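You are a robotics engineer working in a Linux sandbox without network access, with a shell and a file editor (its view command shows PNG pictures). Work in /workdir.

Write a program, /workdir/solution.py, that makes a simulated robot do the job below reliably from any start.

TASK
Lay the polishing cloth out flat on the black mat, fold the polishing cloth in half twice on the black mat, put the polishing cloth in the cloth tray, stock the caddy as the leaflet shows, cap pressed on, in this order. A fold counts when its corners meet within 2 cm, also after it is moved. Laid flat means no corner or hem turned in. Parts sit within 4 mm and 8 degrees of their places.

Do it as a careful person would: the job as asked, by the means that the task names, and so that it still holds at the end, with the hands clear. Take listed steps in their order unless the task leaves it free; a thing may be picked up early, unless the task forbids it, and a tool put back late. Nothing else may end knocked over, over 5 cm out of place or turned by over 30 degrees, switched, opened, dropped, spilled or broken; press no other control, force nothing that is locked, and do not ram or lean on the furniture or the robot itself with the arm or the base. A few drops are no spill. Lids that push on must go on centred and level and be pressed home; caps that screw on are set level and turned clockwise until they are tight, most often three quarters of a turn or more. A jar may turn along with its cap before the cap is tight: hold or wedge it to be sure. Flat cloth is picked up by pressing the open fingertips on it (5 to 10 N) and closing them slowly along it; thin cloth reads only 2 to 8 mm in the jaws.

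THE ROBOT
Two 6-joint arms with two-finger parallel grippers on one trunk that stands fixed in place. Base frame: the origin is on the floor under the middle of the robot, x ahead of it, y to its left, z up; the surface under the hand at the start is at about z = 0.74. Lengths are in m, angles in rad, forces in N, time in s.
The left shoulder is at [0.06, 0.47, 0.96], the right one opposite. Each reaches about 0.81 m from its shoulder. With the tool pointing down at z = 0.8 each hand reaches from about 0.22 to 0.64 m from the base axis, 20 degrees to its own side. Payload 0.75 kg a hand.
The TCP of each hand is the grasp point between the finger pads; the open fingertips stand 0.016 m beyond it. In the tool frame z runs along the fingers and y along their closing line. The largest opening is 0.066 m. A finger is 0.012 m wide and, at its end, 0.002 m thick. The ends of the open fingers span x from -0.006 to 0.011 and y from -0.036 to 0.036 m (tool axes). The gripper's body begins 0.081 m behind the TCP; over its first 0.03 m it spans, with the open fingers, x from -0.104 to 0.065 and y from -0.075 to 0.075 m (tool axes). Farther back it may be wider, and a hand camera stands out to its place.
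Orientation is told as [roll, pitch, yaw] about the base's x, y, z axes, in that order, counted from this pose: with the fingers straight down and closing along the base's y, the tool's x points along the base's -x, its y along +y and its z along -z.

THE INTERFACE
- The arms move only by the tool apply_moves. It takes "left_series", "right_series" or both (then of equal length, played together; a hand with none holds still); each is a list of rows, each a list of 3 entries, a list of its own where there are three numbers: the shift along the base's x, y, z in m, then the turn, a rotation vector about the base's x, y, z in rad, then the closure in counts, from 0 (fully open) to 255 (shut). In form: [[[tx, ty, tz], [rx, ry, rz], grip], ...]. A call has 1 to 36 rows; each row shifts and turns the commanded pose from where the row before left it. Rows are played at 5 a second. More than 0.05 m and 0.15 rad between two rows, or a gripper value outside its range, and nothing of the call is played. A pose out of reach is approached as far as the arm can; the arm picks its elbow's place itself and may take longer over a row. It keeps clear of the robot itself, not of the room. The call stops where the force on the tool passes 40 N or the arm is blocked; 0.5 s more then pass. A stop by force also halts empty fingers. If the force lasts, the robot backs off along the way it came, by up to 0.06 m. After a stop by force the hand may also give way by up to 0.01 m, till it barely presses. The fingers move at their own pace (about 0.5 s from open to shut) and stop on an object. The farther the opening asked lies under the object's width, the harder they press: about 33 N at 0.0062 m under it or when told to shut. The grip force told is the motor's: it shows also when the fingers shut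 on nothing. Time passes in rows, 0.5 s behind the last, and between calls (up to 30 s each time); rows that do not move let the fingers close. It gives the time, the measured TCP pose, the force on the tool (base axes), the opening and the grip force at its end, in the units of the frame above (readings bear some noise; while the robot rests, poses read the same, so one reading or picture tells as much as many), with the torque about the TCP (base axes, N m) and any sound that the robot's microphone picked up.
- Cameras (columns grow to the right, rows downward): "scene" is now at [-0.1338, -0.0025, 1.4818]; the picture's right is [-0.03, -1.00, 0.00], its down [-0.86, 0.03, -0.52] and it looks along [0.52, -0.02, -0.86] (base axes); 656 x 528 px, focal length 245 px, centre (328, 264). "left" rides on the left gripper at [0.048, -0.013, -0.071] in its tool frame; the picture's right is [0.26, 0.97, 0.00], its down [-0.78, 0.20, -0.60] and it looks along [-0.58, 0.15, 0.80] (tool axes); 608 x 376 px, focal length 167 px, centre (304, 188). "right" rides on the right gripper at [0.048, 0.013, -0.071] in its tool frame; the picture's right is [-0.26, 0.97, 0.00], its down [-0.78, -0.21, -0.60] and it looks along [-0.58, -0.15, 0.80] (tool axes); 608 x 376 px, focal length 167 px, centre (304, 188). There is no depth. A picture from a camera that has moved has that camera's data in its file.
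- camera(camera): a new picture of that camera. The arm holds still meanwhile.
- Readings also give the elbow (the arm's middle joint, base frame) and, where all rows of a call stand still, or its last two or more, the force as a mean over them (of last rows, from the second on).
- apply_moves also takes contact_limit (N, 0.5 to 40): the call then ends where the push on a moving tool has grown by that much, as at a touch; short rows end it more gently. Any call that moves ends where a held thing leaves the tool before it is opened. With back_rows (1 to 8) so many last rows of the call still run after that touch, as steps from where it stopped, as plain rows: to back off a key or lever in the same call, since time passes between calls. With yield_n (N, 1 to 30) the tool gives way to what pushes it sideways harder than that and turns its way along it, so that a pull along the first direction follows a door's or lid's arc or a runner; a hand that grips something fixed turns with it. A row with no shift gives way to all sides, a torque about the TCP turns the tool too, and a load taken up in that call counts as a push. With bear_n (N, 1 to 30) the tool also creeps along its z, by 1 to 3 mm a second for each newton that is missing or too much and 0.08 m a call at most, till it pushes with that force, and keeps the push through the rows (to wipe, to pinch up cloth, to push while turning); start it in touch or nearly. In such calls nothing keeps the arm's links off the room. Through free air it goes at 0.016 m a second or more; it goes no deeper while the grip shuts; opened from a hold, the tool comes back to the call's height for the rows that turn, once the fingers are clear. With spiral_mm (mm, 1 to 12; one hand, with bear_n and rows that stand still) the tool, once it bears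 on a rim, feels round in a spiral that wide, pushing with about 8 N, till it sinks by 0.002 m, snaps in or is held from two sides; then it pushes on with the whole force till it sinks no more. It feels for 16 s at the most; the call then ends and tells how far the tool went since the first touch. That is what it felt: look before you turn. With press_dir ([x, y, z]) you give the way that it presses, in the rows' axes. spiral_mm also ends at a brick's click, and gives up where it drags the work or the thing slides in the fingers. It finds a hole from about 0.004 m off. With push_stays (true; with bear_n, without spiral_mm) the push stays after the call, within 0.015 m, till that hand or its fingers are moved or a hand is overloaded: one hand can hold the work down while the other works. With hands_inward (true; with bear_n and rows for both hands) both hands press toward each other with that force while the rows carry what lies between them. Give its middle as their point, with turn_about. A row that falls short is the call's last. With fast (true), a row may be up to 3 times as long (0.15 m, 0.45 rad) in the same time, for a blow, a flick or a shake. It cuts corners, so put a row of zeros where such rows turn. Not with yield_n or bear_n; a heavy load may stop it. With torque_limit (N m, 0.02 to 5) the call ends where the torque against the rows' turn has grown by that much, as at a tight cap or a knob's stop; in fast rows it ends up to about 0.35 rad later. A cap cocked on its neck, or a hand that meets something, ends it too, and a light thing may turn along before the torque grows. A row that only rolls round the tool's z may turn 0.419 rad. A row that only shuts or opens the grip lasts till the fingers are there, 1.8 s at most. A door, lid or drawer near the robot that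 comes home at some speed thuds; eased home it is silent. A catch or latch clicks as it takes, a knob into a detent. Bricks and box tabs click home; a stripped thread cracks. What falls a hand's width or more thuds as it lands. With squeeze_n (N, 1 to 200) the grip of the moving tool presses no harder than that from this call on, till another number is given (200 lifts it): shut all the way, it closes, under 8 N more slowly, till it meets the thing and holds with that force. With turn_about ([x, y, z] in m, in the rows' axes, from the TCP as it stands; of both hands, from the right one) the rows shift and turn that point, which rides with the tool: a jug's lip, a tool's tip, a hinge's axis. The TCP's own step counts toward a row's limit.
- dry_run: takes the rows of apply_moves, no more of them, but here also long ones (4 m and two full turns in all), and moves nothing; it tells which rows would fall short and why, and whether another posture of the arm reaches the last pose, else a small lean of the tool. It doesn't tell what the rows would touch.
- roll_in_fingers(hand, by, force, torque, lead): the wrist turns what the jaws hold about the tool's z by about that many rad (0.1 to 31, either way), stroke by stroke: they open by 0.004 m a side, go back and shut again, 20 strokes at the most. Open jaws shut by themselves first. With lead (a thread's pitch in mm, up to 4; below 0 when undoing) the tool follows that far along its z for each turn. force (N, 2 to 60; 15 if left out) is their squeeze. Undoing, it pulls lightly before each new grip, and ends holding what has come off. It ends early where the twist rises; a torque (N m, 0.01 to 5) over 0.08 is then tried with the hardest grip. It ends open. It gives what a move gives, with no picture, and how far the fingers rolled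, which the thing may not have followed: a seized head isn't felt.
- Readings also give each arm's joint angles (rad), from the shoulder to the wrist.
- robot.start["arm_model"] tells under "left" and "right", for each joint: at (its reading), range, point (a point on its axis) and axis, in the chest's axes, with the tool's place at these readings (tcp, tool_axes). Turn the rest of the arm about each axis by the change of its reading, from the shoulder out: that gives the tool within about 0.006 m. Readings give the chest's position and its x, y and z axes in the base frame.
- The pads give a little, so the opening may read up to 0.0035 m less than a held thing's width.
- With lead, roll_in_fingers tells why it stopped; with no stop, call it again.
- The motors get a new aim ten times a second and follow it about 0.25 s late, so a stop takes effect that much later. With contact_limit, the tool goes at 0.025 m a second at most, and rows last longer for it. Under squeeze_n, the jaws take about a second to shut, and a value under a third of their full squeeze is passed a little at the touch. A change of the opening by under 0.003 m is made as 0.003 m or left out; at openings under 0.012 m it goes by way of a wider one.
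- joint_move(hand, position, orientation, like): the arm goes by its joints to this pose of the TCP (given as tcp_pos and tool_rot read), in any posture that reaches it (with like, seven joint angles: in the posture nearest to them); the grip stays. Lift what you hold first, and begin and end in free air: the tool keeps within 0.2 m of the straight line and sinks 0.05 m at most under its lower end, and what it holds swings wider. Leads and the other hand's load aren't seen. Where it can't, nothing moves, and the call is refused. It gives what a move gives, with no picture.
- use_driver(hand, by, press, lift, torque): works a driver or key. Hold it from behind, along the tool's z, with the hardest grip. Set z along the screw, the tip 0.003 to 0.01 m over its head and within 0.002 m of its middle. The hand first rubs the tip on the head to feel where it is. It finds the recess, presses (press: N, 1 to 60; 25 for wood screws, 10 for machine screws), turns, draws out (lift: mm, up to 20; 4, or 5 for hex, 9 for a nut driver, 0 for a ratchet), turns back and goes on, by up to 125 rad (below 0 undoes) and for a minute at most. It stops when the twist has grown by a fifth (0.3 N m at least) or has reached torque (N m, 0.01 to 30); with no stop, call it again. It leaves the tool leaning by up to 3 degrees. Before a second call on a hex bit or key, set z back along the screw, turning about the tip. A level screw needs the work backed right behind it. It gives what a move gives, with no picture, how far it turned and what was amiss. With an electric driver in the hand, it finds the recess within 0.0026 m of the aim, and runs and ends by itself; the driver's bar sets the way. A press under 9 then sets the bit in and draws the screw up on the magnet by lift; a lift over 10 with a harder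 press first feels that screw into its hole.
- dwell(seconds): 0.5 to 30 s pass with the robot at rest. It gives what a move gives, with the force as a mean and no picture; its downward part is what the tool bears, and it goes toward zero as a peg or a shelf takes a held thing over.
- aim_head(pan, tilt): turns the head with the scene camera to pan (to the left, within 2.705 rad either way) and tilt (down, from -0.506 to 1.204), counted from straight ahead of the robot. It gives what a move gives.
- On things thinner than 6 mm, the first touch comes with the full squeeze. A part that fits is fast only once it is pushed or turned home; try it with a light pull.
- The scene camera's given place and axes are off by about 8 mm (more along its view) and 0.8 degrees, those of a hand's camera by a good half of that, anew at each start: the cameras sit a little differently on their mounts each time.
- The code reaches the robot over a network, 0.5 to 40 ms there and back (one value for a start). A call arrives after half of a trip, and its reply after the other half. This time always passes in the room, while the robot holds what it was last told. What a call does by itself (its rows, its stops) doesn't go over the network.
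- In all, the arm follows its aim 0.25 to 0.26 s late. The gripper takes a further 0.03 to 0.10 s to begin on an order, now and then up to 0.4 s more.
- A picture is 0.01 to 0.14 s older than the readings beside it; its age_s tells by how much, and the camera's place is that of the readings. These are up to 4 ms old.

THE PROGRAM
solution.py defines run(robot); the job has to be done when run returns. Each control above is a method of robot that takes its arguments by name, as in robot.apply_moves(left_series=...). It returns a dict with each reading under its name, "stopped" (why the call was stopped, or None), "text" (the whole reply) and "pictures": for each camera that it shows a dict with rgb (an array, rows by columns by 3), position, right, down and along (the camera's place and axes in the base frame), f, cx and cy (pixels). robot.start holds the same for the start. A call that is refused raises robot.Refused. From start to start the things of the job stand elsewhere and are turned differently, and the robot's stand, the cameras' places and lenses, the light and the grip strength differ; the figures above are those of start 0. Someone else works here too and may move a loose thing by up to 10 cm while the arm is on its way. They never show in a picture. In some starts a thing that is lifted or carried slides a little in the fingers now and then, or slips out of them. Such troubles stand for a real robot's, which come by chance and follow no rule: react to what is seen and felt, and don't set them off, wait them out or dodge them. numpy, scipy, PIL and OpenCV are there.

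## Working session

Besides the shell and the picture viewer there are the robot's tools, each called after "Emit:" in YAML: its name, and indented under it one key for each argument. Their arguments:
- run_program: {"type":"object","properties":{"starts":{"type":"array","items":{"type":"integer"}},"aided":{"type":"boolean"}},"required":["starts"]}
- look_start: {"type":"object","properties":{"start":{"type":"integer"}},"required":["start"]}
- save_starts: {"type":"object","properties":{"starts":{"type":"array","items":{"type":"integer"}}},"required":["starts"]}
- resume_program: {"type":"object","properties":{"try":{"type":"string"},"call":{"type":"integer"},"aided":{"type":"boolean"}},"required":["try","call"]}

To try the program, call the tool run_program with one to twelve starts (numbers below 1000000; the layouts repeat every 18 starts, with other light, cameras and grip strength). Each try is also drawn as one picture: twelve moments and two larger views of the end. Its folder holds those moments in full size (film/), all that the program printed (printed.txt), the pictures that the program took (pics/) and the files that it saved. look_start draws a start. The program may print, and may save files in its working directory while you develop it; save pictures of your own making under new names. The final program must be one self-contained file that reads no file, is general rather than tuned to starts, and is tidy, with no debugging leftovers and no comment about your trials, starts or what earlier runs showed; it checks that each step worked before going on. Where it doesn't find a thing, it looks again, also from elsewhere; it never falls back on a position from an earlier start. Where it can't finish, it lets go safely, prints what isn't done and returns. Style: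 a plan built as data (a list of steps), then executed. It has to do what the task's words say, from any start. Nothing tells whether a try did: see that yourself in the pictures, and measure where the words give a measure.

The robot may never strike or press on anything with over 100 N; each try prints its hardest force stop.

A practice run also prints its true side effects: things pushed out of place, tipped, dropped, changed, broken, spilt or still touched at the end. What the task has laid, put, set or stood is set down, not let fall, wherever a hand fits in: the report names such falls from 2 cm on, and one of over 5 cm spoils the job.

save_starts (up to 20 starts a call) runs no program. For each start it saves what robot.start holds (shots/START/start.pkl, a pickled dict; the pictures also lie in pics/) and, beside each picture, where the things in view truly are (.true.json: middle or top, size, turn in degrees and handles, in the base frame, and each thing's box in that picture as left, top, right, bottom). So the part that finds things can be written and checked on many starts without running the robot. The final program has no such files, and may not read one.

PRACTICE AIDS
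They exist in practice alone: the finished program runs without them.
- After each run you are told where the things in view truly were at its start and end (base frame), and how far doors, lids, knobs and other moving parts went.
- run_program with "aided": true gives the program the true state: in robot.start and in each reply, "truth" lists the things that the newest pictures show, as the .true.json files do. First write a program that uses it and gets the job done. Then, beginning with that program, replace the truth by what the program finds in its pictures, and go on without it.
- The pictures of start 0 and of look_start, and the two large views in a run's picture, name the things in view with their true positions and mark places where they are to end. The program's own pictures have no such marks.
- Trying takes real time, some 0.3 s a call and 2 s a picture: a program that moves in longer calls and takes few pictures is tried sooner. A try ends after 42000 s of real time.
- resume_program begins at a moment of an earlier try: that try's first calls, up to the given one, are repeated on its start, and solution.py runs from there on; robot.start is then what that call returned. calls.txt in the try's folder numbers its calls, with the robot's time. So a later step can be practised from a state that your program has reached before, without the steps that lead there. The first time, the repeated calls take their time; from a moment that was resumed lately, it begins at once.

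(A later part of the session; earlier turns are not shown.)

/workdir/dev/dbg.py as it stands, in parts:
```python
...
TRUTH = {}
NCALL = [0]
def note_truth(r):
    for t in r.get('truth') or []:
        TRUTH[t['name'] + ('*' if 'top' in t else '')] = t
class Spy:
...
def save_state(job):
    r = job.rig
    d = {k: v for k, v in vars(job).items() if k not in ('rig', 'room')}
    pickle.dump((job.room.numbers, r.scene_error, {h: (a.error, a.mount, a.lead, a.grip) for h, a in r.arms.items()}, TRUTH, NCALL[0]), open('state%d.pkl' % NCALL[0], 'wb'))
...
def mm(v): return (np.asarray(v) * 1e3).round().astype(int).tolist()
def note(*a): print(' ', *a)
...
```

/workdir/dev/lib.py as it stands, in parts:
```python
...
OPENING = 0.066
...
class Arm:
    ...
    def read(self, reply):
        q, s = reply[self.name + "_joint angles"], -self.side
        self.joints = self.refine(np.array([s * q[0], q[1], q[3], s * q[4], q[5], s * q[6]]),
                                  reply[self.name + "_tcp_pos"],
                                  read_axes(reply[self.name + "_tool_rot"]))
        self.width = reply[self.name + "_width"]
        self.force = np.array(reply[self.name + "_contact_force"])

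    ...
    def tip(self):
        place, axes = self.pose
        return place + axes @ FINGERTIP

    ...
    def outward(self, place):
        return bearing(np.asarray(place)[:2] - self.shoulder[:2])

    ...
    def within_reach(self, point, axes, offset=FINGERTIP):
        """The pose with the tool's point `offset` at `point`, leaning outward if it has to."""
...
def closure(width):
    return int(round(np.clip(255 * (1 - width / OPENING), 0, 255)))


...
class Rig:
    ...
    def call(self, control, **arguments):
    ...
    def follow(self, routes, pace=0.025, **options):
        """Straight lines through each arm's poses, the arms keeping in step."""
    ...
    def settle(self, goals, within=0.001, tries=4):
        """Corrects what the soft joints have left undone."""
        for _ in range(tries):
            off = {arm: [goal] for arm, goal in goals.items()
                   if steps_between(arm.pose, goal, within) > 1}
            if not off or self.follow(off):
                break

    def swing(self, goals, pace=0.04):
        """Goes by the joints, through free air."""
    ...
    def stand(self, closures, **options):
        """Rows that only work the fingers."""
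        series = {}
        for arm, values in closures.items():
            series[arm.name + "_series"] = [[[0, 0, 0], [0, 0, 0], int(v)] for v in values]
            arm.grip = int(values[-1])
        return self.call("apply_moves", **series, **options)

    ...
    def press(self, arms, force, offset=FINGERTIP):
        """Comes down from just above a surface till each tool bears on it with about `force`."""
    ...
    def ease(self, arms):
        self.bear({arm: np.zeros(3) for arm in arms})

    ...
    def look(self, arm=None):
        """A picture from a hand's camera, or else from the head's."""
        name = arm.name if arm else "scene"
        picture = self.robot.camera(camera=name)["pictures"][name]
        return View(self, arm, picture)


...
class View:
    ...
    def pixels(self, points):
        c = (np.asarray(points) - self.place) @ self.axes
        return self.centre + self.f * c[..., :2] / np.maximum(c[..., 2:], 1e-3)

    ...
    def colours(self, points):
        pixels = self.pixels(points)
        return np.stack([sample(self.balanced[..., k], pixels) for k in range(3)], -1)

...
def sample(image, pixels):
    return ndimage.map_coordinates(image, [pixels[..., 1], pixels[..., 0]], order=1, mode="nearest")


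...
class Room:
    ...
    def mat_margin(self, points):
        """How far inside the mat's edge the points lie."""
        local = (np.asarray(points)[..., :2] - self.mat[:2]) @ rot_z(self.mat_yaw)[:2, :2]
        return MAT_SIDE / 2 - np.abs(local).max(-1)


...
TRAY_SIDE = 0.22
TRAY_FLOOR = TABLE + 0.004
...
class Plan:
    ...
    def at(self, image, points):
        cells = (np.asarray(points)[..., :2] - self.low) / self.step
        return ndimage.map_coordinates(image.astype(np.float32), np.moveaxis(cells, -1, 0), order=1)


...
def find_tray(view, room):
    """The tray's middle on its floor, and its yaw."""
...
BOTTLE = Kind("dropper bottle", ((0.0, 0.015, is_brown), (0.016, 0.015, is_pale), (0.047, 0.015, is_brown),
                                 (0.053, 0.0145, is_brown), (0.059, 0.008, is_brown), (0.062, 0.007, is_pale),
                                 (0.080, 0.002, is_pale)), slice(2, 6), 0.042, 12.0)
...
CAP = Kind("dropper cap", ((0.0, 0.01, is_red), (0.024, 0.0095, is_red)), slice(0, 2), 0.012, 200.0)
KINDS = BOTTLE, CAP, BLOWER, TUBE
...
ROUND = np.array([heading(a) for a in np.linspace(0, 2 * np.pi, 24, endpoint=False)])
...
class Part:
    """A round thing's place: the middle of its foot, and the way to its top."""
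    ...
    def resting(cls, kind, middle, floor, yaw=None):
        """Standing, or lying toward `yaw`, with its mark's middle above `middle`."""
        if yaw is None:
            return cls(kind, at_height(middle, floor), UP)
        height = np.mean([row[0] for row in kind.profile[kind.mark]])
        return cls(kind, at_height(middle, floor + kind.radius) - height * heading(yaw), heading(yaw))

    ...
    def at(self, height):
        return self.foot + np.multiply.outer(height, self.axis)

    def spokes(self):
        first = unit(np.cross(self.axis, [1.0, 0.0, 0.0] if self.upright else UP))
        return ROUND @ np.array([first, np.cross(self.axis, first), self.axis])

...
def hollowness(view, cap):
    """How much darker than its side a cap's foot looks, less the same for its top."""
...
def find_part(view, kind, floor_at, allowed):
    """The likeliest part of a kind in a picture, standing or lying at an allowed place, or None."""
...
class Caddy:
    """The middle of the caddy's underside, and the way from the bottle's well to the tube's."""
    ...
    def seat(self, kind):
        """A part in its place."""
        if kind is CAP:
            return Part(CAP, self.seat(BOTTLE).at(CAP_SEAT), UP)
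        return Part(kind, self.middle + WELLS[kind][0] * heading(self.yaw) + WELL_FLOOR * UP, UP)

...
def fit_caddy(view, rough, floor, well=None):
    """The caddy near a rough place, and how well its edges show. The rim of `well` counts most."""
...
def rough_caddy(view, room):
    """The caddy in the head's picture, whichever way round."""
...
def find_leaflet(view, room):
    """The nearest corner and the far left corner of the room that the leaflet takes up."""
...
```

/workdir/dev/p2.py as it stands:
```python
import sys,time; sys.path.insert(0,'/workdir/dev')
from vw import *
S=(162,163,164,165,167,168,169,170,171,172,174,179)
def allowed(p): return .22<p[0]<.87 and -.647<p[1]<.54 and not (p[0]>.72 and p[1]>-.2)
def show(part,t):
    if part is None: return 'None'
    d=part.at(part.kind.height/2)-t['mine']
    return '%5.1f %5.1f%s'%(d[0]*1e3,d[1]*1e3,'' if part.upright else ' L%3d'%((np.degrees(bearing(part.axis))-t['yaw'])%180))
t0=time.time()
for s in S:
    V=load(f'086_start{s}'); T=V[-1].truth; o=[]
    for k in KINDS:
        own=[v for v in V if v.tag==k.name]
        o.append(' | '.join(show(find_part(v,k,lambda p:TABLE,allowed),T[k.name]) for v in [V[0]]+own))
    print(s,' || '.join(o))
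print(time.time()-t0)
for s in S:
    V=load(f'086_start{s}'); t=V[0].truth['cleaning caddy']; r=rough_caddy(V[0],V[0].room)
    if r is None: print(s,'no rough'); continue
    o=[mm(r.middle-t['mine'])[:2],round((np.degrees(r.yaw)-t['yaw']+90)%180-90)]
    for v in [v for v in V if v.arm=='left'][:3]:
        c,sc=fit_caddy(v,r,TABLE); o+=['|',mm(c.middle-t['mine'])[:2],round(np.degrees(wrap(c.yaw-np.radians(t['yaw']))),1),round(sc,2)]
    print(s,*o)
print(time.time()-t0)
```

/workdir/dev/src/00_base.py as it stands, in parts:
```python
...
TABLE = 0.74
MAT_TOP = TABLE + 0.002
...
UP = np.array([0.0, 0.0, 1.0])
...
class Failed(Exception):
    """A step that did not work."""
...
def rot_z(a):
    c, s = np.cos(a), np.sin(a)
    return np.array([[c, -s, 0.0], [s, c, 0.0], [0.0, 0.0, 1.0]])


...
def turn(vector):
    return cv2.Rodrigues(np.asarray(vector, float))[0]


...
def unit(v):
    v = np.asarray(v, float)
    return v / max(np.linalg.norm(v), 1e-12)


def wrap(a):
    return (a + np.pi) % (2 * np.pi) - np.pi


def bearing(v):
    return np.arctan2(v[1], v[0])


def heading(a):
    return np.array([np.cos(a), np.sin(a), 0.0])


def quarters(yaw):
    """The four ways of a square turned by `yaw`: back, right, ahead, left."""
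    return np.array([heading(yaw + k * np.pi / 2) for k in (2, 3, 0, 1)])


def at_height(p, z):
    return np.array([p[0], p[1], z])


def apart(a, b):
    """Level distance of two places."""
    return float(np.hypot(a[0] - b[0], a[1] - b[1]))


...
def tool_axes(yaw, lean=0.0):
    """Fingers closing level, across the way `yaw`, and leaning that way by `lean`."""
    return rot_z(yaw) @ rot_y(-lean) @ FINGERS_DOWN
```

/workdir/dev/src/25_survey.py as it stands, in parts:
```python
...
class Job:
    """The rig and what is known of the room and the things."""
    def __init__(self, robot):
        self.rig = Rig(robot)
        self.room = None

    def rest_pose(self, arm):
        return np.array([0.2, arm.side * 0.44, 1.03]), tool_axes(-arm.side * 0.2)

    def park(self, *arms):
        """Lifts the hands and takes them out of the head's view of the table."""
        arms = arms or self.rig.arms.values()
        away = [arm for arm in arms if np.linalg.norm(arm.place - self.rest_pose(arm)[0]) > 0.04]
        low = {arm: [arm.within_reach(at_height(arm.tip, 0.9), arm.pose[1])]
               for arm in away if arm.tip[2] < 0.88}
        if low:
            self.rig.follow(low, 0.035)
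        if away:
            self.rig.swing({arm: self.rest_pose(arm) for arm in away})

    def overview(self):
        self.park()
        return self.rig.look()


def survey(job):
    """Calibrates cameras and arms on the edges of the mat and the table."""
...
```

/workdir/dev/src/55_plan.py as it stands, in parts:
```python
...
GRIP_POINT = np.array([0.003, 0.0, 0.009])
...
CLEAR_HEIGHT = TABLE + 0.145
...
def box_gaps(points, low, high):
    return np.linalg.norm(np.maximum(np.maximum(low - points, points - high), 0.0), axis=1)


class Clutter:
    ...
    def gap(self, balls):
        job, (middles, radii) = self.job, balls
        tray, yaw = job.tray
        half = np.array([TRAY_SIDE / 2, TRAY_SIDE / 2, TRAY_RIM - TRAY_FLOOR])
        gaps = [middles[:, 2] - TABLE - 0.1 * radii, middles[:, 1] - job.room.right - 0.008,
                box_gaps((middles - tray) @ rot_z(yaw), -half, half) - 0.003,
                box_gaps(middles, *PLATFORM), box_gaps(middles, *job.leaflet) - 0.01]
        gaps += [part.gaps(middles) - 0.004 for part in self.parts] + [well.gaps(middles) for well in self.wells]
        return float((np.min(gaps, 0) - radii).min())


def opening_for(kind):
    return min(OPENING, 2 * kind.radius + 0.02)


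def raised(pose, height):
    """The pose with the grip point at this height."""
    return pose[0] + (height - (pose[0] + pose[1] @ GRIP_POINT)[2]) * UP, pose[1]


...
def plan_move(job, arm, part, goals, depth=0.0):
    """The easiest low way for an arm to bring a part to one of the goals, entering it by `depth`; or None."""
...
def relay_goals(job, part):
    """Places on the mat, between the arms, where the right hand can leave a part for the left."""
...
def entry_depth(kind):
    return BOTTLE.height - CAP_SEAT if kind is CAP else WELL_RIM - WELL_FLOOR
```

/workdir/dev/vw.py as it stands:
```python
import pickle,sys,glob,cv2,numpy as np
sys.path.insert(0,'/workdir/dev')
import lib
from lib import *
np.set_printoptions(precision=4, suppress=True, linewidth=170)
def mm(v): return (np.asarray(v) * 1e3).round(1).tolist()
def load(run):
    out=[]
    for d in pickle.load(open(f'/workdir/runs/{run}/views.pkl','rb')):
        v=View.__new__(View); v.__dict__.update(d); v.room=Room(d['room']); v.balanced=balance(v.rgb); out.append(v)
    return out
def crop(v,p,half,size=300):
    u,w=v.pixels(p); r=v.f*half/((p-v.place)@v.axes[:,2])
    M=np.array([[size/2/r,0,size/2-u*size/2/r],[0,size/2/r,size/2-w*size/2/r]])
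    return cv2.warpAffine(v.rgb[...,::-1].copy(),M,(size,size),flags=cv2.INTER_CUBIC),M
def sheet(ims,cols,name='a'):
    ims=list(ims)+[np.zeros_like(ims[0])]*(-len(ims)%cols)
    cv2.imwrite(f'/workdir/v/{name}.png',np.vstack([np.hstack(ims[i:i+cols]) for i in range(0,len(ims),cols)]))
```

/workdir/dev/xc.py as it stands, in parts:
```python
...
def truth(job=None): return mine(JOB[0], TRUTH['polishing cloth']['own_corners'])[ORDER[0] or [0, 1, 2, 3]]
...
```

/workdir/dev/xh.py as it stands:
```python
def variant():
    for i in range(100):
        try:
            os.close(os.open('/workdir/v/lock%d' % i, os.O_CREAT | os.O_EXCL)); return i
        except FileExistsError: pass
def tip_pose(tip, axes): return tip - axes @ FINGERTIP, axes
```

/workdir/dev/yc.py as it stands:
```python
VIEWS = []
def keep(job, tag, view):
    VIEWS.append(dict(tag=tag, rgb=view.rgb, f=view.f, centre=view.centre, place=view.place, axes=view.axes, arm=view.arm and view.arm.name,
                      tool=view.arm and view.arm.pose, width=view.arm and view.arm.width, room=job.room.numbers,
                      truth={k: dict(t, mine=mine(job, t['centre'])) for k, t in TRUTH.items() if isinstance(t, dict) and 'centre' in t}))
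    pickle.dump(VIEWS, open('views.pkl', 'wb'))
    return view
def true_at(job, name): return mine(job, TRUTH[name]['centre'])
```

```bash
cd /workdir; sed -i 's/middles\[:, 1\] - job.room.right - 0.008/middles[:, 1] - job.room.right - 0.25 * radii/' dev/src/55_plan.py
python3 - <<'E'
p='/workdir/dev/src/25_survey.py'; s=open(p).read()
s=s.replace("        self.room = None\n","        self.room = self.tray = self.caddy = self.leaflet = None\n        self.parts = {}\n")
open(p,'w').write(s)
E
cat > dev/src/60_stock.py <<'E'
# ---------------------------------------------------------------- stocking the caddy

# Places of the fingertips from which a hand looks for a part that the head does not see.
LOOKOUTS = (("right", 0.55, -0.42), ("right", 0.42, -0.50), ("right", 0.42, -0.12), ("left", 0.45, 0.10),
            ("left", 0.50, 0.35), ("right", 0.68, -0.40))
CAP_FORCE = 28.0


def floor_at(job, point):
    tray, yaw = job.tray
    if np.abs((point - tray) @ rot_z(yaw))[:2].max() < TRAY_SIDE / 2 - 0.005:
        return TRAY_FLOOR
    return MAT_TOP if job.room.mat_margin(point) > 0 else TABLE


def spot_part(job, view, kind, near=None, within=0.03):
    """A loose part in a picture: anywhere on the table, or else near a place."""
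    room = job.room

    def allowed(point):
        if near is not None:
            return apart(point, near) < within
        return (room.near < point[0] < room.far and room.right < point[1] < room.left
                and box_gaps(point[None], *job.leaflet)[0] > 0)

    return find_part(view, kind, lambda point: floor_at(job, point), allowed)


def look_down(job, arm, point, height, spin=0.0):
    """A picture from a hand whose camera is right above a point."""
    axes = tool_axes(arm.outward(point) + spin)
    pose = arm.within_reach(at_height(point, height) - axes @ (arm.mount[0] * [1, 1, 0]), axes)
    job.lift(arm)
    job.rig.swing({arm: raised(pose, max(height, CLEAR_HEIGHT))})
    job.rig.follow({arm: [pose]})
    job.rig.call("dwell", seconds=0.5)
    return job.rig.look(arm)


def take_stock(job, stocked):
    """Finds the tray, the leaflet and the loose parts in the head's picture."""
    view = job.overview()
    job.tray, job.leaflet = find_tray(view, job.room), find_leaflet(view, job.room)
    for kind in KINDS:
        if kind not in stocked:
            job.parts.pop(kind, None)
            if part := spot_part(job, view, kind):
                job.parts[kind] = part
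    return view


def locate_caddy(job, view, well):
    rough = rough_caddy(view, job.room) or job.caddy
    for spin in (0.0, 0.8, -0.8) if rough else ():
        focus = job.caddy.seat(well).foot if job.caddy and apart(job.caddy.middle, rough.middle) < 0.02 else rough.middle
        close = look_down(job, job.rig.left, focus, CLEAR_HEIGHT - 0.012, spin)
        on_mat = job.room.mat_margin(rough.middle + np.outer([-0.07, 0.07], heading(rough.yaw))).max() > 0
        caddy, score = fit_caddy(close, rough, TABLE + 0.001 * on_mat, well)
        probe_caddy(job, close, caddy, score)
        if score > 0.33:
            job.caddy = caddy
            return
    raise Failed("the caddy is not in view")


def locate_part(job, kind):
    for hand, x, y in LOOKOUTS:
        if kind in job.parts:
            return
        arm = job.rig.arms[hand]
        job.park(*(other for other in job.rig.arms.values() if other is not arm))
        if part := spot_part(job, look_down(job, arm, np.array([x, y, TABLE]), TABLE + 0.2), kind):
            job.parts[kind] = part
    if kind not in job.parts:
        raise Failed(f"the {kind.name} is not in view")


def turn_of(before, after):
    """The turn about the vertical between two sightings of a part; a cap's ends look alike."""
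    if before.upright:
        return np.eye(3)
    return rot_z(wrap(2 * (bearing(after.axis) - bearing(before.axis))) / 2)


def find_open_end(job, arm, cap):
    """Looks at a lying cap from both ends, and gives it with its foot at the open one."""
    evidence = 0.0
    for way in (-1, 1):
        yaw = arm.outward(cap.foot)
        yaw += wrap(bearing(-way * cap.axis) - yaw) * 0.75
        axes = tool_axes(yaw)
        pose = arm.within_reach(at_height(cap.at(0.012) + 0.055 * way * cap.axis, TABLE + 0.04), axes)
        job.rig.swing({arm: raised(pose, TABLE + 0.08)})
        job.rig.follow({arm: [pose]})
        job.rig.call("dwell", seconds=0.5)
        view = job.rig.look(arm)
        seen = spot_part(job, view, CAP, cap.at(0.012))
        if seen is None or seen.upright:
            raise Failed("the cap is not where it was")
        cap = seen if seen.axis @ cap.axis > 0 else Part(CAP, seen.at(CAP.height), -seen.axis)
        evidence += hollowness(view, cap)
        probe_cap(job, view, cap, evidence)
    return cap if evidence > 0 else Part(CAP, cap.at(CAP.height), -cap.axis)


def pick(job, move):
    """Looks at the part from just above, grips it, and gives its place in the tool's frame."""
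    rig, arm, part = job.rig, move.arm, move.part
    kind, grip = part.kind, part.at(part.kind.grip_height)
    top = part.at(kind.height)[2] if part.upright else grip[2] + kind.radius
    arm.grip = closure(opening_for(kind))
    job.lift(arm)
    rig.swing({arm: raised(move.pick, CLEAR_HEIGHT)})
    rig.follow({arm: [raised(move.pick, min(top, grip[2] + 0.04) + 0.03)]})
    rig.call("dwell", seconds=0.5)
    view = rig.look(arm)
    seen = spot_part(job, view, kind, grip)
    probe_seen(job, view, kind, seen)
    if seen is None or seen.upright != part.upright:
        raise Failed(f"the {kind.name} is not where it was")
    if seen.axis @ part.axis < 0:
        seen = Part(kind, seen.at(kind.height), -seen.axis)
    job.parts[kind] = seen
    if apart(seen.at(kind.grip_height), grip) > 0.008 or seen.axis @ part.axis < np.cos(0.2):
        return None
    axes = turn_of(part, seen) @ move.pick[1]
    pose = seen.at(kind.grip_height) - axes @ GRIP_POINT, axes
    if rig.follow({arm: [(pose[0] + 0.015 * UP, axes), pose]}, 0.012):
        raise Failed("a hand struck something")
    rig.settle({arm: pose}, 0.001, 3)
    rig.stand({arm: [255] * 8}, squeeze_n=kind.squeeze)
    place, axes = arm.pose
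    across = kind.height if abs(seen.axis @ axes[:, 1]) > 0.7 else 2 * kind.radius
    probe_held(job, arm, kind, 'gripped')
    if not 0.6 * across < arm.width < across + 0.004:
        raise Failed(f"the {kind.name} is not in the fingers")
    middle, axis = (seen.at(kind.grip_height) - place) @ axes * [1, 0, 1], seen.axis @ axes
    axis = unit(axis * ([0, 1, 0] if abs(axis[1]) > 0.7 else [1, 0, 1]))
    return Part(kind, middle - kind.grip_height * axis, axis)


def pose_for(held, goal, axes):
    """The tool's pose near `axes` that puts the held part at the goal."""
    axis = axes @ held.axis
    if goal.upright:
        axes = turn(np.cross(axis, goal.axis)) @ axes
    height = 0.0 if goal.upright else held.kind.grip_height
    return goal.at(height) - axes @ held.at(height), axes


def haul(rig, arm, poses, pace):
    """Moves a gripped part through the poses."""
    width = arm.width
    stopped = rig.follow({arm: poses}, pace)
    if arm.width < 0.6 * width:
        raise Failed("a part slipped out of the fingers")
    if stopped:
        raise Failed("a hand struck something")


def let_go(rig, arm, rise):
    rig.stand({arm: [closure(min(OPENING, arm.width + 0.012))] * 3})
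    rig.follow({arm: [(arm.place + rise * UP, arm.pose[1])]}, 0.02)


def set_down(job, arm, held, goal, pose):
    rig = job.rig
    haul(rig, arm, [(pose[0] + 0.006 * UP, pose[1])], 0.015)
    haul(rig, arm, [(pose[0] - 0.001 * UP, pose[1])], 0.004)
    probe_held(job, arm, held.kind, 'down', held)
    let_go(rig, arm, 0.05)


def insert(job, arm, held, goal, pose):
    """Lowers a part into its well, feeling round for it where the rim is in the way."""
    rig, depth = job.rig, entry_depth(held.kind)
    above = pose[0] + (depth + 0.004) * UP, pose[1]
    haul(rig, arm, [above], 0.012)
    rig.settle({arm: above}, 0.0005, 4)
    probe_held(job, arm, held.kind, 'above', held, goal)
    haul(rig, arm, [(pose[0] + (depth - 0.008) * UP, pose[1])], 0.004)
    note('entered', mm(arm.place - pose[0] - depth * UP), 'f', arm.force)
    if (arm.place - pose[0])[2] > depth - 0.004:
        reply = rig.stand({arm: [arm.grip] * 10}, bear_n=5, spiral_mm=5, press_dir=[0, 0, -1])
        note('spiral', reply['text'][:300], mm(arm.place - pose[0] - depth * UP))
        if (arm.place - pose[0])[2] > depth - 0.003:
            raise Failed(f"the {held.kind.name} does not go into its well")
    haul(rig, arm, [(at_height(arm.place, pose[0][2] - 0.001), pose[1])], 0.006)
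    probe_held(job, arm, held.kind, 'down', held, goal)
    let_go(rig, arm, 0.05)


def press_cap(job, arm, held, goal, pose):
    rig = job.rig
    above = pose[0] + (entry_depth(CAP) + 0.003) * UP, pose[1]
    haul(rig, arm, [above], 0.012)
    rig.settle({arm: above}, 0.0005, 4)
    probe_held(job, arm, CAP, 'above', held, goal)
    haul(rig, arm, [(pose[0] + 0.002 * UP, pose[1])], 0.005)
    probe_held(job, arm, CAP, 'on', held, goal)
    for force in (10.0, 20.0, CAP_FORCE):
        rig.press([arm], force, GRIP_POINT)
        probe_held(job, arm, CAP, 'pressed', held, goal)
    rig.ease([arm])
    let_go(rig, arm, 0.04)


def bring(job, move, finish):
    """Carries a part along its planned way; False where it first needs a new plan."""
    held = pick(job, move)
    if held is None:
        return False
    haul(job.rig, move.arm, [raised(move.arm.pose, (move.route[0][0] + move.route[0][1] @ GRIP_POINT)[2])], 0.015)
    probe_held(job, move.arm, held.kind, 'lifted', held)
    haul(job.rig, move.arm, move.route[1:], 0.025)
    finish(job, move.arm, held, move.goal, pose_for(held, move.goal, move.place[1]))
    job.parts[held.kind] = move.goal
    return True


def stock(job, kind):
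    rig, stocked = job.rig, KINDS[:KINDS.index(kind)]
    locate_caddy(job, take_stock(job, stocked), BOTTLE if kind is CAP else kind)
    job.parts.update({done: job.caddy.seat(done) for done in stocked})
    locate_part(job, kind)
    for _ in range(5):
        part = job.parts[kind]
        if part.foot[1] > -0.1:
            job.park(rig.right)
            if kind is CAP and not part.upright:
                part = find_open_end(job, rig.left, part)
            move = plan_move(job, rig.left, part, [job.caddy.seat(kind)], entry_depth(kind))
            if move is None:
                raise Failed(f"the left hand cannot bring the {kind.name} to the caddy")
            if bring(job, move, press_cap if kind is CAP else insert):
                return
        else:
            job.park(rig.left)
            move = plan_move(job, rig.right, part, relay_goals(job, part))
            if move is None:
                raise Failed(f"the right hand cannot bring the {kind.name} to the mat")
            bring(job, move, set_down)
    raise Failed(f"the {kind.name} is not in its place")


E
python3 - <<'E'
p='/workdir/dev/src/25_survey.py'; s=open(p).read()
old=s[s.index("    def park("):s.index("    def overview")]
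new='''    def lift(self, *arms):
        """Takes the fingertips straight up, above all that stands on the table."""
        low = {arm: [arm.within_reach(at_height(arm.tip, TABLE + 0.15), arm.pose[1])]
               for arm in arms if arm.tip[2] < TABLE + 0.128}
        if low:
            self.rig.follow(low, 0.035)

    def park(self, *arms):
        """Takes the hands out of the head's view of the table."""
        arms = arms or self.rig.arms.values()
        away = [arm for arm in arms if np.linalg.norm(arm.place - self.rest_pose(arm)[0]) > 0.04]
        if away:
            self.lift(*away)
            self.rig.swing({arm: self.rest_pose(arm) for arm in away})

'''
open(p,'w').write(s.replace(old,new))
p='/workdir/dev/dbg.py'; s=open(p).read()
s=s.replace("            note_truth(r)\n            if r.get","            note_truth(r)\n            if r.get('sound'): print('   [call %d sound: %s]' % (NCALL[0], r['sound']))\n            if r.get")
open(p,'w').write(s)
E
cat >> dev/yc.py <<'E'
def m1(v): return (np.asarray(v) * 1e3).round(1).tolist()
def probe_caddy(job, view, caddy, score):
    keep(job, 'caddy', view); t = TRUTH['cleaning caddy']
    note('caddy', m1(caddy.middle - true_at(job, 'cleaning caddy'))[:2], '%.1f' % np.degrees(wrap(caddy.yaw - np.radians(t['yaw']))), 'score %.2f' % score)
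def probe_cap(job, view, cap, evidence):
    keep(job, 'capend', view); note('capend %.2f' % evidence, 'axis-yaw', round(np.degrees(wrap(bearing(cap.axis) - np.radians(TRUTH[CAP.name]['yaw'])))))
def probe_seen(job, view, kind, seen):
    keep(job, 'hover ' + kind.name, view)
    note(view.arm.name[0].upper(), kind.name[-6:], 'c%d' % NCALL[0], 'seen', seen and m1(seen.at(kind.height / 2) - true_at(job, kind.name))[:2])
def probe_held(job, arm, kind, tag, held=None, goal=None):
    if held is None: return note(' ', tag, 'w %.1f' % (arm.width * 1e3))
    keep(job, tag + ' ' + kind.name, job.rig.look(arm)); VIEWS[-1]['held'] = (held.foot, held.axis)
    place, axes = arm.pose; t = TRUTH[kind.name]; true = true_at(job, kind.name)
    note(' ', tag, 'true-believed', *mm(true - place - axes @ held.at(kind.height / 2)), 'tilt', t['tilt'], *(['| off seat'] + mm(true - goal.at(kind.height / 2)) + ['f%d' % arm.force[2]] if goal else []))
def seated(job):
    job.overview(); c = TRUTH['cleaning caddy']; cd = Caddy(at_height(c['centre'], c['foot_top_z'][0]), np.radians(c['yaw']))
    note('END', *['%s %s t%d' % (k.name[-4:], mm(np.array(TRUTH[k.name]['centre']) - cd.seat(k).at(k.height / 2)), TRUTH[k.name]['tilt']) for k in KINDS if k.name in TRUTH])
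E
cat > dev/y2.py <<'E'
def main(robot):
    job = JOB[0] = Job(Spy(robot)); survey(job)
    print([k for k in job.rig.call('dwell', seconds=.5) if 'left' not in k and 'right' not in k])
    for kind in KINDS:
        stock(job, kind); save_state(job)
    seated(job)
E
python3 dev/build.py dbg.py xh.py xc.py yc.py y2.py; OMP_NUM_THREADS=1 python3 dev/p4.py 12
```

```text
12 3s ttle R h35  L h44 |  cap R h35  L h99  L h99 | ower R h35v  L h44 | tube R h60  L h43
```

Emit:
run_program:
  starts: [180,186,188,192]
  aided: true

```text
start 180: the program ran to its end; ended at 352 s after 253 calls; force stops 0; side effects: none; picture: runs/087_start180/film.png
truly, at the start (base frame, m): polishing cloth middle [0.363, 0.294, 0.754], its own corners [[0.311, 0.366, 0.741], [0.277, 0.201, 0.745], [0.458, 0.208, 0.755], [0.456, 0.375, 0.741]], 37% lying open; black mat top [0.455, -0.05, 0.742], turned -90.0 degrees; cloth tray top [0.365, -0.395, 0.744], turned -90.0 degrees; cleaning caddy middle [0.516, 0.227, 0.757], turned -81.0 degrees; dropper bottle middle [0.533, -0.288, 0.78], turned 96.0 degrees; dust blower middle [0.644, -0.338, 0.797], turned 45.0 degrees; swab tube middle [0.545, -0.378, 0.78], turned -37.0 degrees; dropper cap middle [0.367, -0.574, 0.75], turned 5.0 degrees; cloth tray middle [0.365, -0.395, 0.752], turned -90.0 degrees
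truly, at the end (base frame, m): polishing cloth middle [0.363, 0.294, 0.754], its own corners [[0.311, 0.366, 0.741], [0.277, 0.201, 0.745], [0.458, 0.208, 0.755], [0.456, 0.375, 0.741]], 37% lying open; black mat top [0.455, -0.05, 0.742], turned -90.0 degrees; cloth tray top [0.365, -0.395, 0.744], turned -90.0 degrees; cleaning caddy middle [0.516, 0.227, 0.757], turned -81.0 degrees; dropper bottle middle [0.508, 0.28, 0.792], turned 94.0 degrees; dust blower middle [0.517, 0.223, 0.811], turned 40.0 degrees; swab tube middle [0.525, 0.171, 0.794], turned -42.0 degrees; dropper cap middle [0.508, 0.281, 0.826], turned 178.0 degrees; cloth tray middle [0.365, -0.395, 0.752], turned -90.0 degrees
['stopped', 'text', 't', 'chest position', 'chest axes', 'head pan, tilt', 'truth', 'pictures']
  caddy [-0.2, 0.8] -0.4 score 0.51
  R bottle c47 seen [0.4, -0.4]
    gripped w 30.4
    lifted true-believed -1 0 0 tilt 1
    down true-believed -1 0 0 tilt 0
  L bottle c66 seen [-0.1, 0.3]
    gripped w 30.4
    lifted true-believed -1 0 0 tilt 1
    above true-believed -1 0 0 tilt 0 | off seat -1 0 29 f-1
  entered [1, 1, -5] f [-0.3  0.1  0.8]
    down true-believed -1 1 0 tilt 1 | off seat 1 1 6 f13
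  caddy [2.4, 2.2] -0.6 score 0.57
  R er cap c96 seen [-0.0, -1.5]
    gripped w 19.2
    lifted true-believed -1 2 0 tilt 91
    down true-believed -2 -2 0 tilt 90
  capend 0.29 axis-yaw -91
  capend 0.19 axis-yaw -89
  L er cap c124 seen [-1.4, -0.7]
    gripped w 19.2
    lifted true-believed 1 0 0 tilt 90
    above true-believed 0 0 1 tilt 0 | off seat 0 1 25 f0
    on true-believed 0 0 2 tilt 2 | off seat 3 -1 15 f3
    pressed true-believed 0 0 2 tilt 0 | off seat -1 -1 12 f11
    pressed true-believed 0 0 5 tilt 1 | off seat -2 -1 11 f20
    pressed true-believed 0 0 5 tilt 1 | off seat -2 0 11 f27
  caddy [0.7, 1.4] -1.1 score 0.43
  R blower c164 seen [0.1, -1.0]
    gripped w 41.6
    lifted true-believed 0 1 0 tilt 1
    down true-believed 0 1 0 tilt 0
  L blower c183 seen [0.7, 0.3]
    gripped w 41.6
    lifted true-believed -1 -1 0 tilt 0
    above true-believed -2 -1 -1 tilt 0 | off seat -2 0 29 f0
  entered [1, -1, -6] f [-0.1 -0.7  1.1]
    down true-believed -2 -1 0 tilt 1 | off seat 0 -1 8 f13
  caddy [1.1, 2.0] -0.9 score 0.37
  R b tube c214 seen [0.4, -0.8]
    gripped w 20.8
    lifted true-believed 0 0 1 tilt 1
    down true-believed 0 -1 0 tilt 1
  L b tube c232 seen [0.7, -0.5]
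    gripped w 20.8
    lifted true-believed -1 0 0 tilt 1
    above true-believed -1 0 0 tilt 1 | off seat -2 0 26 f-2
  entered [1, 0, -4] f [ 1.8 -1.  -0.3]
  spiral t: 344.3
left_tcp_pos: [0.5297, 0.1678, 0.8225]
left_tool_rot: [-0.068, -0.036, -0.747]
left_contact_force: [4.4, -2.8, 5.3]
left_mean force: [-0.02, 0.29, 5.82]
left_torque: [-0.02, -0.02, -0.01]
left_width: 0.0208
left_finger_force: 10.4
left_joint angles: [0.545, 0.866, 0.0, 1.0, 0.077, 1.255, -0 [4, -2, -22]
    down true-believed -2 2 3 tilt 4 | off seat 2 -1 9 f4
  END ttle [0, 1, 7] t1  cap [0, 2, 11] t1 ower [0, 1, 9] t1 tube [0, 3, 9] t1

start 186: the program ran to its end; ended at 390 s after 269 calls; force stops 0; side effects: none; picture: runs/087_start186/film.png
truly, at the start (base frame, m): polishing cloth middle [0.333, 0.284, 0.739], its own corners [[0.195, 0.444, 0.712], [0.194, 0.141, 0.707], [0.476, 0.131, 0.744], [0.481, 0.433, 0.741]], 100% lying open; black mat top [0.455, -0.05, 0.742], turned -90.0 degrees; cloth tray top [0.365, -0.395, 0.744], turned -90.0 degrees; cleaning caddy middle [0.591, 0.314, 0.756], turned 40.0 degrees; dropper bottle middle [0.611, -0.399, 0.78], turned -141.0 degrees; dust blower middle [0.501, -0.579, 0.797], turned -57.0 degrees; swab tube middle [0.602, -0.299, 0.78], turned -66.0 degrees; dropper cap middle [0.647, -0.464, 0.75], turned -48.0 degrees; cloth tray middle [0.365, -0.395, 0.752], turned -90.0 degrees
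truly, at the end (base frame, m): polishing cloth middle [0.333, 0.284, 0.739], its own corners [[0.195, 0.444, 0.712], [0.194, 0.141, 0.707], [0.476, 0.131, 0.744], [0.481, 0.433, 0.741]], 100% lying open; black mat top [0.455, -0.05, 0.742], turned -90.0 degrees; cloth tray top [0.365, -0.395, 0.744], turned -90.0 degrees; cleaning caddy middle [0.591, 0.315, 0.756], turned 40.0 degrees; dropper bottle middle [0.551, 0.28, 0.792], turned -142.0 degrees; dust blower middle [0.593, 0.318, 0.809], turned -11.0 degrees; swab tube middle [0.635, 0.353, 0.792], turned -64.0 degrees; dropper cap middle [0.551, 0.28, 0.826], turned -30.0 degrees; cloth tray middle [0.365, -0.395, 0.752], turned -90.0 degrees
['stopped', 'text', 't', 'chest position', 'chest axes', 'head pan, tilt', 'truth', 'pictures']
  caddy [-0.9, -2.0] 1.3 score 0.45
  R bottle c48 seen [0.1, -0.3]
    gripped w 30.5
    lifted true-believed 1 0 0 tilt 1
    down true-believed 1 1 0 tilt 0
  L bottle c67 seen [0.1, -0.1]
    gripped w 30.5
    lifted true-believed 0 0 0 tilt 1
    above true-believed 0 0 0 tilt 0 | off seat 0 0 30 f0
  entered [0, 2, -6] f [-0.4  0.7 -0.1]
    down true-believed -1 0 1 tilt 0 | off seat -1 2 7 f10
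  caddy [-0.6, -1.9] 0.4 score 0.56
  R er cap c95 seen [0.7, 2.1]
  R er cap c100 seen [1.0, 1.5]
    gripped w 19.4
    lifted true-believed -2 -1 0 tilt 89
    down true-believed -2 -1 0 tilt 90
  capend 0.22 axis-yaw -87
  capend 0.02 axis-yaw -88
  L er cap c128 seen [2.0, 1.5]
    gripped w 19.4
    lifted true-believed -3 -2 0 tilt 90
    above true-believed -1 0 1 tilt 1 | off seat 0 0 25 f0
    on true-believed 0 0 2 tilt 0 | off seat 2 0 13 f4
    pressed true-believed -1 1 1 tilt 1 | off seat 1 2 11 f10
    pressed true-believed -2 1 6 tilt 0 | off seat 0 2 11 f20
    pressed true-believed -1 0 7 tilt 1 | off seat 0 2 11 f25
  caddy [-0.2, -0.2] 1.7 score 0.38
  R blower c168 seen [-0.9, 0.1]
    gripped w 41.3
    lifted true-believed 1 0 1 tilt 1
    down true-believed 1 0 1 tilt 1
  L blower c187 seen [-0.0, -0.1]
    gripped w 40.8
    lifted true-believed 0 -1 0 tilt 0
    above true-believed -1 0 1 tilt 0 | off seat -1 1 30 f-1
  entered [0, 1, -6] f [-0.2 -0.8  0. ]
    down true-believed 0 0 0 tilt 0 | off seat -2 0 7 f10
  caddy [1.5, -3.8] 4.3 score 0.26
  caddy [2.7, -5.1] 5.2 score 0.31
  caddy [-0.3, -1.8] 1.3 score 0.37
  R b tube c227 seen [-0.9, 1.2]
    gripped w 20.9
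    lifted true-believed 1 0 0 tilt 1
    down true-believed 1 0 0 tilt 0
  L b tube c246 seen [0.6, -0.8]
    gripped w 21.1
    lifted true-believed 0 1 1 tilt 1
    above true-believed -1 0 0 tilt 1 | off seat -3 0 27 f0
  entered [0, 0, -2] f [-0.2 -1.2  2.1]
  spiral t: 382.6
left_tcp_pos: [0.6385, 0.351, 0.8228]
left_tool_rot: [0.023, -0.171, -1.342]
left_contact_force: [-1.9, -0.9, 5.4]
left_mean force: [-0.43, -0.24, 5.85]
left_torque: [-0.1, 0.13, -0.02]
left_width: 0.0216
left_finger_force: 12.9
left_joint angles: [0.152, 0.962, 0.0, 0.822, 0.155, 1.276, -1 [4, 1, -24]
    down true-believed -3 1 4 tilt 5 | off seat 1 1 8 f10
  END ttle [0, -1, 7] t0  cap [0, -1, 11] t0 ower [-2, 0, 7] t0 tube [-2, -1, 7] t0

start 188: the program ran to its end; ended at 329 s after 233 calls; force stops 0; side effects: none; picture: runs/087_start188/film.png
truly, at the start (base frame, m): polishing cloth middle [0.363, 0.347, 0.741], its own corners [[0.224, 0.52, 0.741], [0.193, 0.219, 0.736], [0.493, 0.181, 0.742], [0.525, 0.482, 0.741]], 100% lying open; black mat top [0.455, -0.05, 0.742], turned -90.0 degrees; cloth tray top [0.375, -0.396, 0.744], turned -87.0 degrees; cleaning caddy middle [0.609, 0.339, 0.756], turned 52.0 degrees; dropper bottle middle [0.566, -0.418, 0.78], turned 56.0 degrees; dust blower middle [0.505, -0.565, 0.797], turned -72.0 degrees; swab tube middle [0.727, -0.376, 0.78], turned 8.0 degrees; dropper cap middle [0.556, -0.346, 0.75], turned 36.0 degrees; cloth tray middle [0.375, -0.396, 0.752], turned -87.0 degrees
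truly, at the end (base frame, m): polishing cloth middle [0.363, 0.347, 0.741], its own corners [[0.224, 0.52, 0.741], [0.193, 0.219, 0.736], [0.493, 0.181, 0.742], [0.525, 0.482, 0.741]], 100% lying open; black mat top [0.455, -0.05, 0.742], turned -90.0 degrees; cloth tray top [0.375, -0.396, 0.744], turned -87.0 degrees; cleaning caddy middle [0.61, 0.338, 0.756], turned 53.0 degrees; dropper bottle middle [0.578, 0.296, 0.792], turned 47.0 degrees; dust blower middle [0.612, 0.341, 0.809], turned -12.0 degrees; swab tube middle [0.727, -0.376, 0.78], turned 8.0 degrees; dropper cap middle [0.578, 0.296, 0.826], turned -23.0 degrees; leaflet middle [0.842, 0.198, 0.873], turned -81.0 degrees; cloth tray middle [0.375, -0.396, 0.752], turned -87.0 degrees
['stopped', 'text', 't', 'chest position', 'chest axes', 'head pan, tilt', 'truth', 'pictures']
  caddy [0.3, -2.0] 2.0 score 0.33
  caddy [0.5, -1.3] 2.4 score 0.35
  R bottle c52 seen [-0.5, -0.0]
    gripped w 30.4
    lifted true-believed 0 0 1 tilt 1
    down true-believed -1 0 1 tilt 0
  L bottle c71 seen [-0.8, -0.0]
    gripped w 30.6
    lifted true-believed 2 0 0 tilt 0
    above true-believed 1 1 0 tilt 0 | off seat 0 1 30 f-2
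  entered [2, -1, -1] f [1.3 0.3 1.2]
   [call 87 stopped: stopped in row 10 (left hand): it sank and bears again, or is held from two sides; the commanded pose is now the measured one]
  spiral t: 119.0
left_tcp_pos: [0.5788, 0.298, 0.7968]
left_tool_rot: [-0.018, -0.028, -2.314]
left_contact_force: [-2.3, 0.2, 2.0]
left_mean force: [-1.77, 0.09, 4.93]
left_torque: [-0.01, -0.06, 0.0]
left_width: 0.0306
left_finger_force: 10.1
left_joint angles: [0.314, 0.892, 0.0, 1.037, 0.019, 1.239, -2. [0, 0, -21]
    down true-believed 1 1 1 tilt 0 | off seat 1 1 7 f7
  caddy [-0.8, -1.5] 1.0 score 0.56
  R er cap c103 seen [1.0, 0.1]
  R er cap c108 seen [-0.2, 0.7]
    gripped w 19.3
    lifted true-believed 0 -2 0 tilt 90
    down true-believed -2 -1 1 tilt 90
  capend 0.21 axis-yaw -88
  capend 0.03 axis-yaw -88
  L er cap c136 seen [3.2, 3.7]
    gripped w 19.3
    lifted true-believed -3 -3 0 tilt 90
    above true-believed 0 1 5 tilt 0 | off seat -1 1 29 f-1
    on true-believed 0 1 4 tilt 1 | off seat 1 0 12 f6
    pressed true-believed 0 0 5 tilt 0 | off seat 0 1 11 f11
    pressed true-believed 0 1 5 tilt 0 | off seat 0 1 11 f20
    pressed true-believed 0 0 6 tilt 0 | off seat 0 1 11 f31
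  caddy [0.6, -0.8] 1.5 score 0.31
  caddy [-0.2, -0.3] 0.2 score 0.37
  R blower c180 seen [-0.5, 0.1]
    gripped w 41.5
    lifted true-believed 0 0 1 tilt 1
    down true-believed 0 -1 1 tilt 0
  L blower c199 seen [0.6, 1.4]
    gripped w 41.4
    lifted true-believed 0 0 0 tilt 0
    above true-believed -1 -1 1 tilt 1 | off seat -1 -1 32 f-1
  entered [0, 1, -5] f [0.  0.1 1.1]
    down true-believed 0 -1 1 tilt 1 | off seat -1 -1 8 f8
  caddy [8.1, -5.5] -173.7 score 0.14
  caddy [-0.9, 0.5] -0.6 score 0.28
  caddy [0.8, -0.8] 2.0 score 0.27
ERR Failed('the caddy is not in view') ['main:2026', 'stock:1868', 'locate_caddy:1708']

start 192: the program ran to its end; ended at 99 s after 75 calls; force stops 0; side effects: none; picture: runs/087_start192/film.png
truly, at the start (base frame, m): polishing cloth middle [0.349, 0.283, 0.74], its own corners [[0.189, 0.424, 0.716], [0.208, 0.123, 0.741], [0.51, 0.147, 0.742], [0.481, 0.448, 0.741]], 100% lying open; black mat top [0.455, -0.1, 0.742], turned -90.0 degrees; cloth tray top [0.368, -0.452, 0.744], turned -88.0 degrees; cleaning caddy middle [0.593, 0.322, 0.756], turned -171.0 degrees; dropper bottle middle [0.646, -0.459, 0.78], turned 123.0 degrees; dust blower middle [0.528, -0.578, 0.797], turned 176.0 degrees; swab tube middle [0.45, -0.627, 0.78], turned -31.0 degrees; dropper cap middle [0.686, -0.524, 0.75], turned -96.0 degrees; cloth tray middle [0.368, -0.452, 0.752], turned -88.0 degrees
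truly, at the end (base frame, m): polishing cloth middle [0.349, 0.283, 0.74], its own corners [[0.189, 0.424, 0.716], [0.208, 0.123, 0.741], [0.51, 0.147, 0.742], [0.481, 0.448, 0.741]], 100% lying open; black mat top [0.455, -0.1, 0.742], turned -90.0 degrees; cloth tray top [0.368, -0.452, 0.744], turned -88.0 degrees; cleaning caddy middle [0.593, 0.322, 0.756], turned -171.0 degrees; dropper bottle middle [0.43, 0.079, 0.782], turned 120.0 degrees; dust blower middle [0.528, -0.578, 0.797], turned 176.0 degrees; swab tube middle [0.45, -0.627, 0.78], turned -31.0 degrees; dropper cap middle [0.686, -0.524, 0.75], turned -96.0 degrees; cloth tray middle [0.368, -0.452, 0.752], turned -88.0 degrees; leaflet middle [0.828, 0.015, 0.873], turned -98.0 degrees
['stopped', 'text', 't', 'chest position', 'chest axes', 'head pan, tilt', 'truth', 'pictures']
  caddy [0.9, 1.5] -1.0 score 0.44
  R bottle c48 seen [-0.0, -0.4]
    gripped w 30.7
    lifted true-believed 0 0 0 tilt 1
    down true-believed 0 0 -2 tilt 0
  L bottle c67 seen [1.1, 0.4]
    gripped w 30.4
    lifted true-believed -1 -1 1 tilt 1
ERR Failed('a part slipped out of the fingers') ['main:2026', 'stock:1880', 'bring:1860', 'haul:1801']
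```

```bash
cd /workdir; grep -i -o "sound[^\"]\{0,80\}" -r runs/087_start180/calls.txt | head; tail -3 runs/087_start180/calls.txt | cut -c1-300; ls runs/087_start180; python3 - <<'E'
import sys; sys.path.insert(0,'/workdir/dev')
from vw import *
ims=[]
for s in (180,186,188):
    V=load(f'087_start{s}')
    for v in V:
        if v.tag=='capend' or (v.tag=='hover dropper cap' and v.arm=='left') or v.tag in('above dropper cap',): ims.append(crop(v,v.truth['dropper cap']['mine'],.03,250)[0])
    v=[v for v in V if v.tag=='pressed dropper cap'][-1]; ims.append(crop(v,v.truth['dropper cap']['mine'],.04,250)[0])
    v=[v for v in V if v.tag=='caddy'][-1]; ims.append(crop(v,v.truth['cleaning caddy']['mine'],.12,250)[0])
sheet(ims,6)
E
```

```text
251 348.4 s apply_moves
252 351.7 s apply_moves
253 351.7 s camera
calls.txt
film
film.png
pics
printed.txt
solution.py
state151.pkl
state202.pkl
state250.pkl
state84.pkl
views.pkl
```

View /workdir/v/a.png

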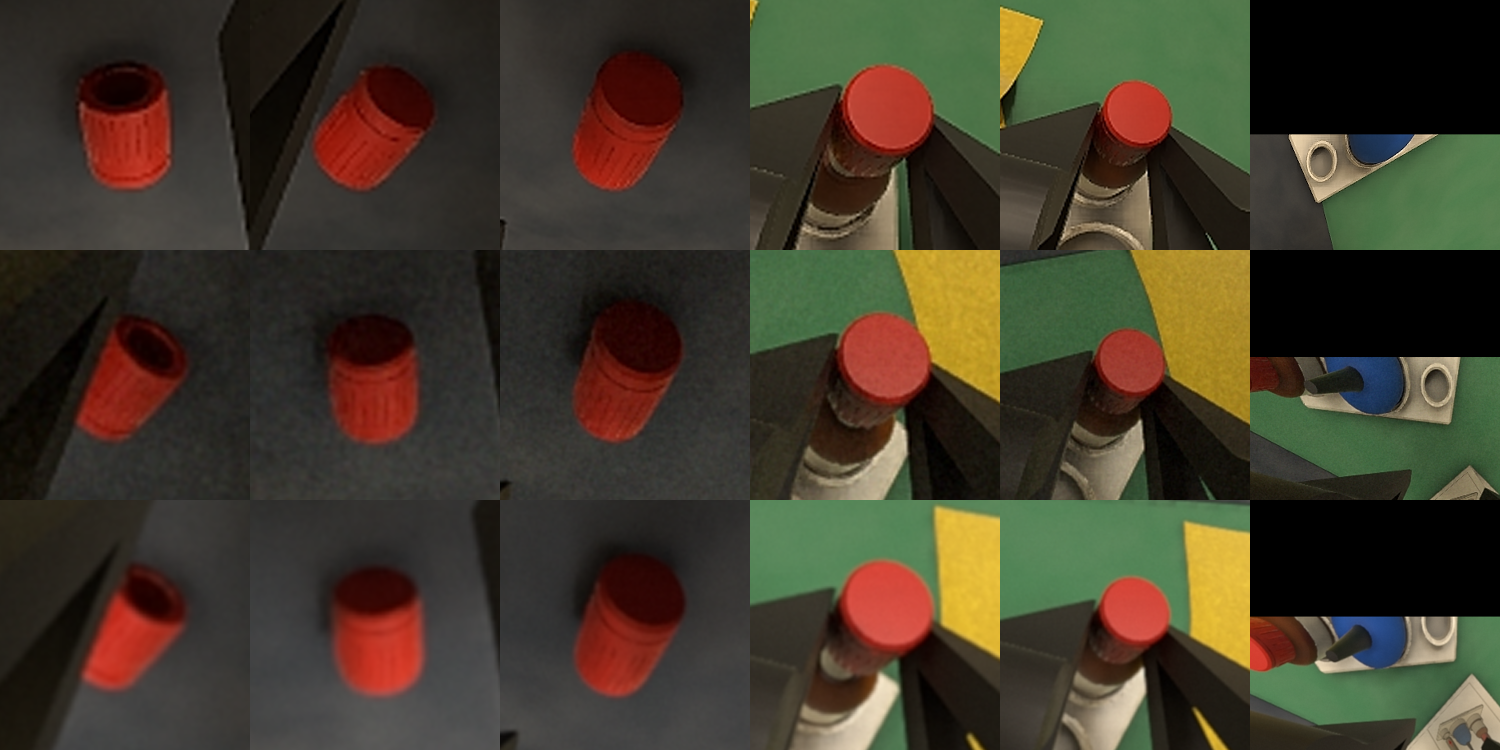

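```bash
cd /workdir; cat > dev/p6.py <<'E'
import sys,time; sys.path.insert(0,'/workdir/dev')
from vw import *
from scipy.optimize import minimize
S=(162,164,168,170,171,174,179)
D=[[v for v in load(f'086_start{s}') if v.arm=='left'][:3] for s in S]
for vs in D:
    for v in vs: v.light=np.log(v.balanced[...,0]+8)
def model(g):
    pts,ways=[],[]
    for way in quarters(0.0):
        side=np.cross(UP,way)
        for s in np.linspace(-.45,.45,24): pts.append(np.r_[(way/2+s*side)[:2]*g[8:10],g[0]]); ways.append(-way)
    for k in range(3): pts+=list([g[2+k],0,g[1]]+g[5+k]*ROUND); ways+=list(ROUND)
    return np.array(pts),np.array(ways)
def score(vs,pose,m):
    p,w=m; R=rot_z(pose[2]/100); o=np.array([pose[0]/1e3,pose[1]/1e3,.74]); t=0
    for v in vs:
        a,b=(sample(v.light,v.pixels(o+(p+s*.001*w)@R.T)) for s in (1,-1)); t+=np.tanh((a-b)/.8).mean()
    return -t
g=np.array([6,32,-52.5,5,60,16.5,24.5,12.5,160,70.]); P=[np.r_[vs[0].truth['cleaning caddy']['mine'][:2]*1e3,np.radians(vs[0].truth['cleaning caddy']['yaw'])*100] for vs in D]
for it in range(3):
    m=model(g/1e3); P=[minimize(lambda p:score(vs,p,m),p,method='Nelder-Mead',options=dict(initial_simplex=p+np.r_[np.zeros((1,3)),np.eye(3)],xatol=.05,fatol=1e-3)).x for vs,p in zip(D,P)]
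    for k in range(10):
        c=[g+np.eye(10)[k]*d for d in np.arange(-2,2.1,.25)]; g=min(c,key=lambda g:(lambda m:sum(score(vs,p,m) for vs,p in zip(D,P)))(model(g/1e3)))
    print(g)
for s in (180,186,188):
    for v in load(f'087_start{s}'):
        if v.tag=='capend':
            t=v.truth['dropper cap']; cap=Part.resting(CAP,t['mine'],MAT_TOP,np.radians(t['yaw']-90))
            side=np.median(v.colours(cap.at(.012)+.009*cap.spokes())[:,0])
            for h,way in ((0,-1),(.024,1)):
                f=way*cap.axis@unit(v.place-cap.at(h))
                if f>.2: print(s,way,'facing %.2f side %d'%(f,side),[int(np.median(v.colours(cap.at(h)+r*cap.spokes())[:,0])) for r in (.002,.004,.006,.008,.009)])
E
python3 dev/p6.py; python3 - <<'E'
import sys; sys.path.insert(0,'/workdir/dev')
from vw import *
ims=[]
for s in (180,186):
    for v in load(f'087_start{s}'):
        if v.tag.startswith('above') : ims.append(cv2.resize(v.rgb[...,::-1],(380,235),interpolation=cv2.INTER_AREA))
sheet(ims,4)
E
```

```text
[  8.    32.   -52.5    4.5   59.25  16.5   24.75  11.5  160.5   72.  ]
[  9.75  31.5  -52.75   4.5   58.75  16.5   24.75  11.5  161.    71.5 ]
[ 10.25  31.5  -53.     4.25  58.5   16.5   24.75  11.5  161.25  71.5 ]
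180 -1 facing 0.60 side 120 [17, 18, 28, 42, 43]
180 1 facing 0.60 side 122 [50, 51, 52, 50, 49]
186 -1 facing 0.55 side 109 [22, 26, 44, 42, 50]
186 1 facing 0.65 side 109 [30, 30, 30, 30, 35]
188 -1 facing 0.55 side 95 [25, 28, 39, 44, 41]
188 1 facing 0.63 side 107 [37, 37, 37, 33, 34]
```

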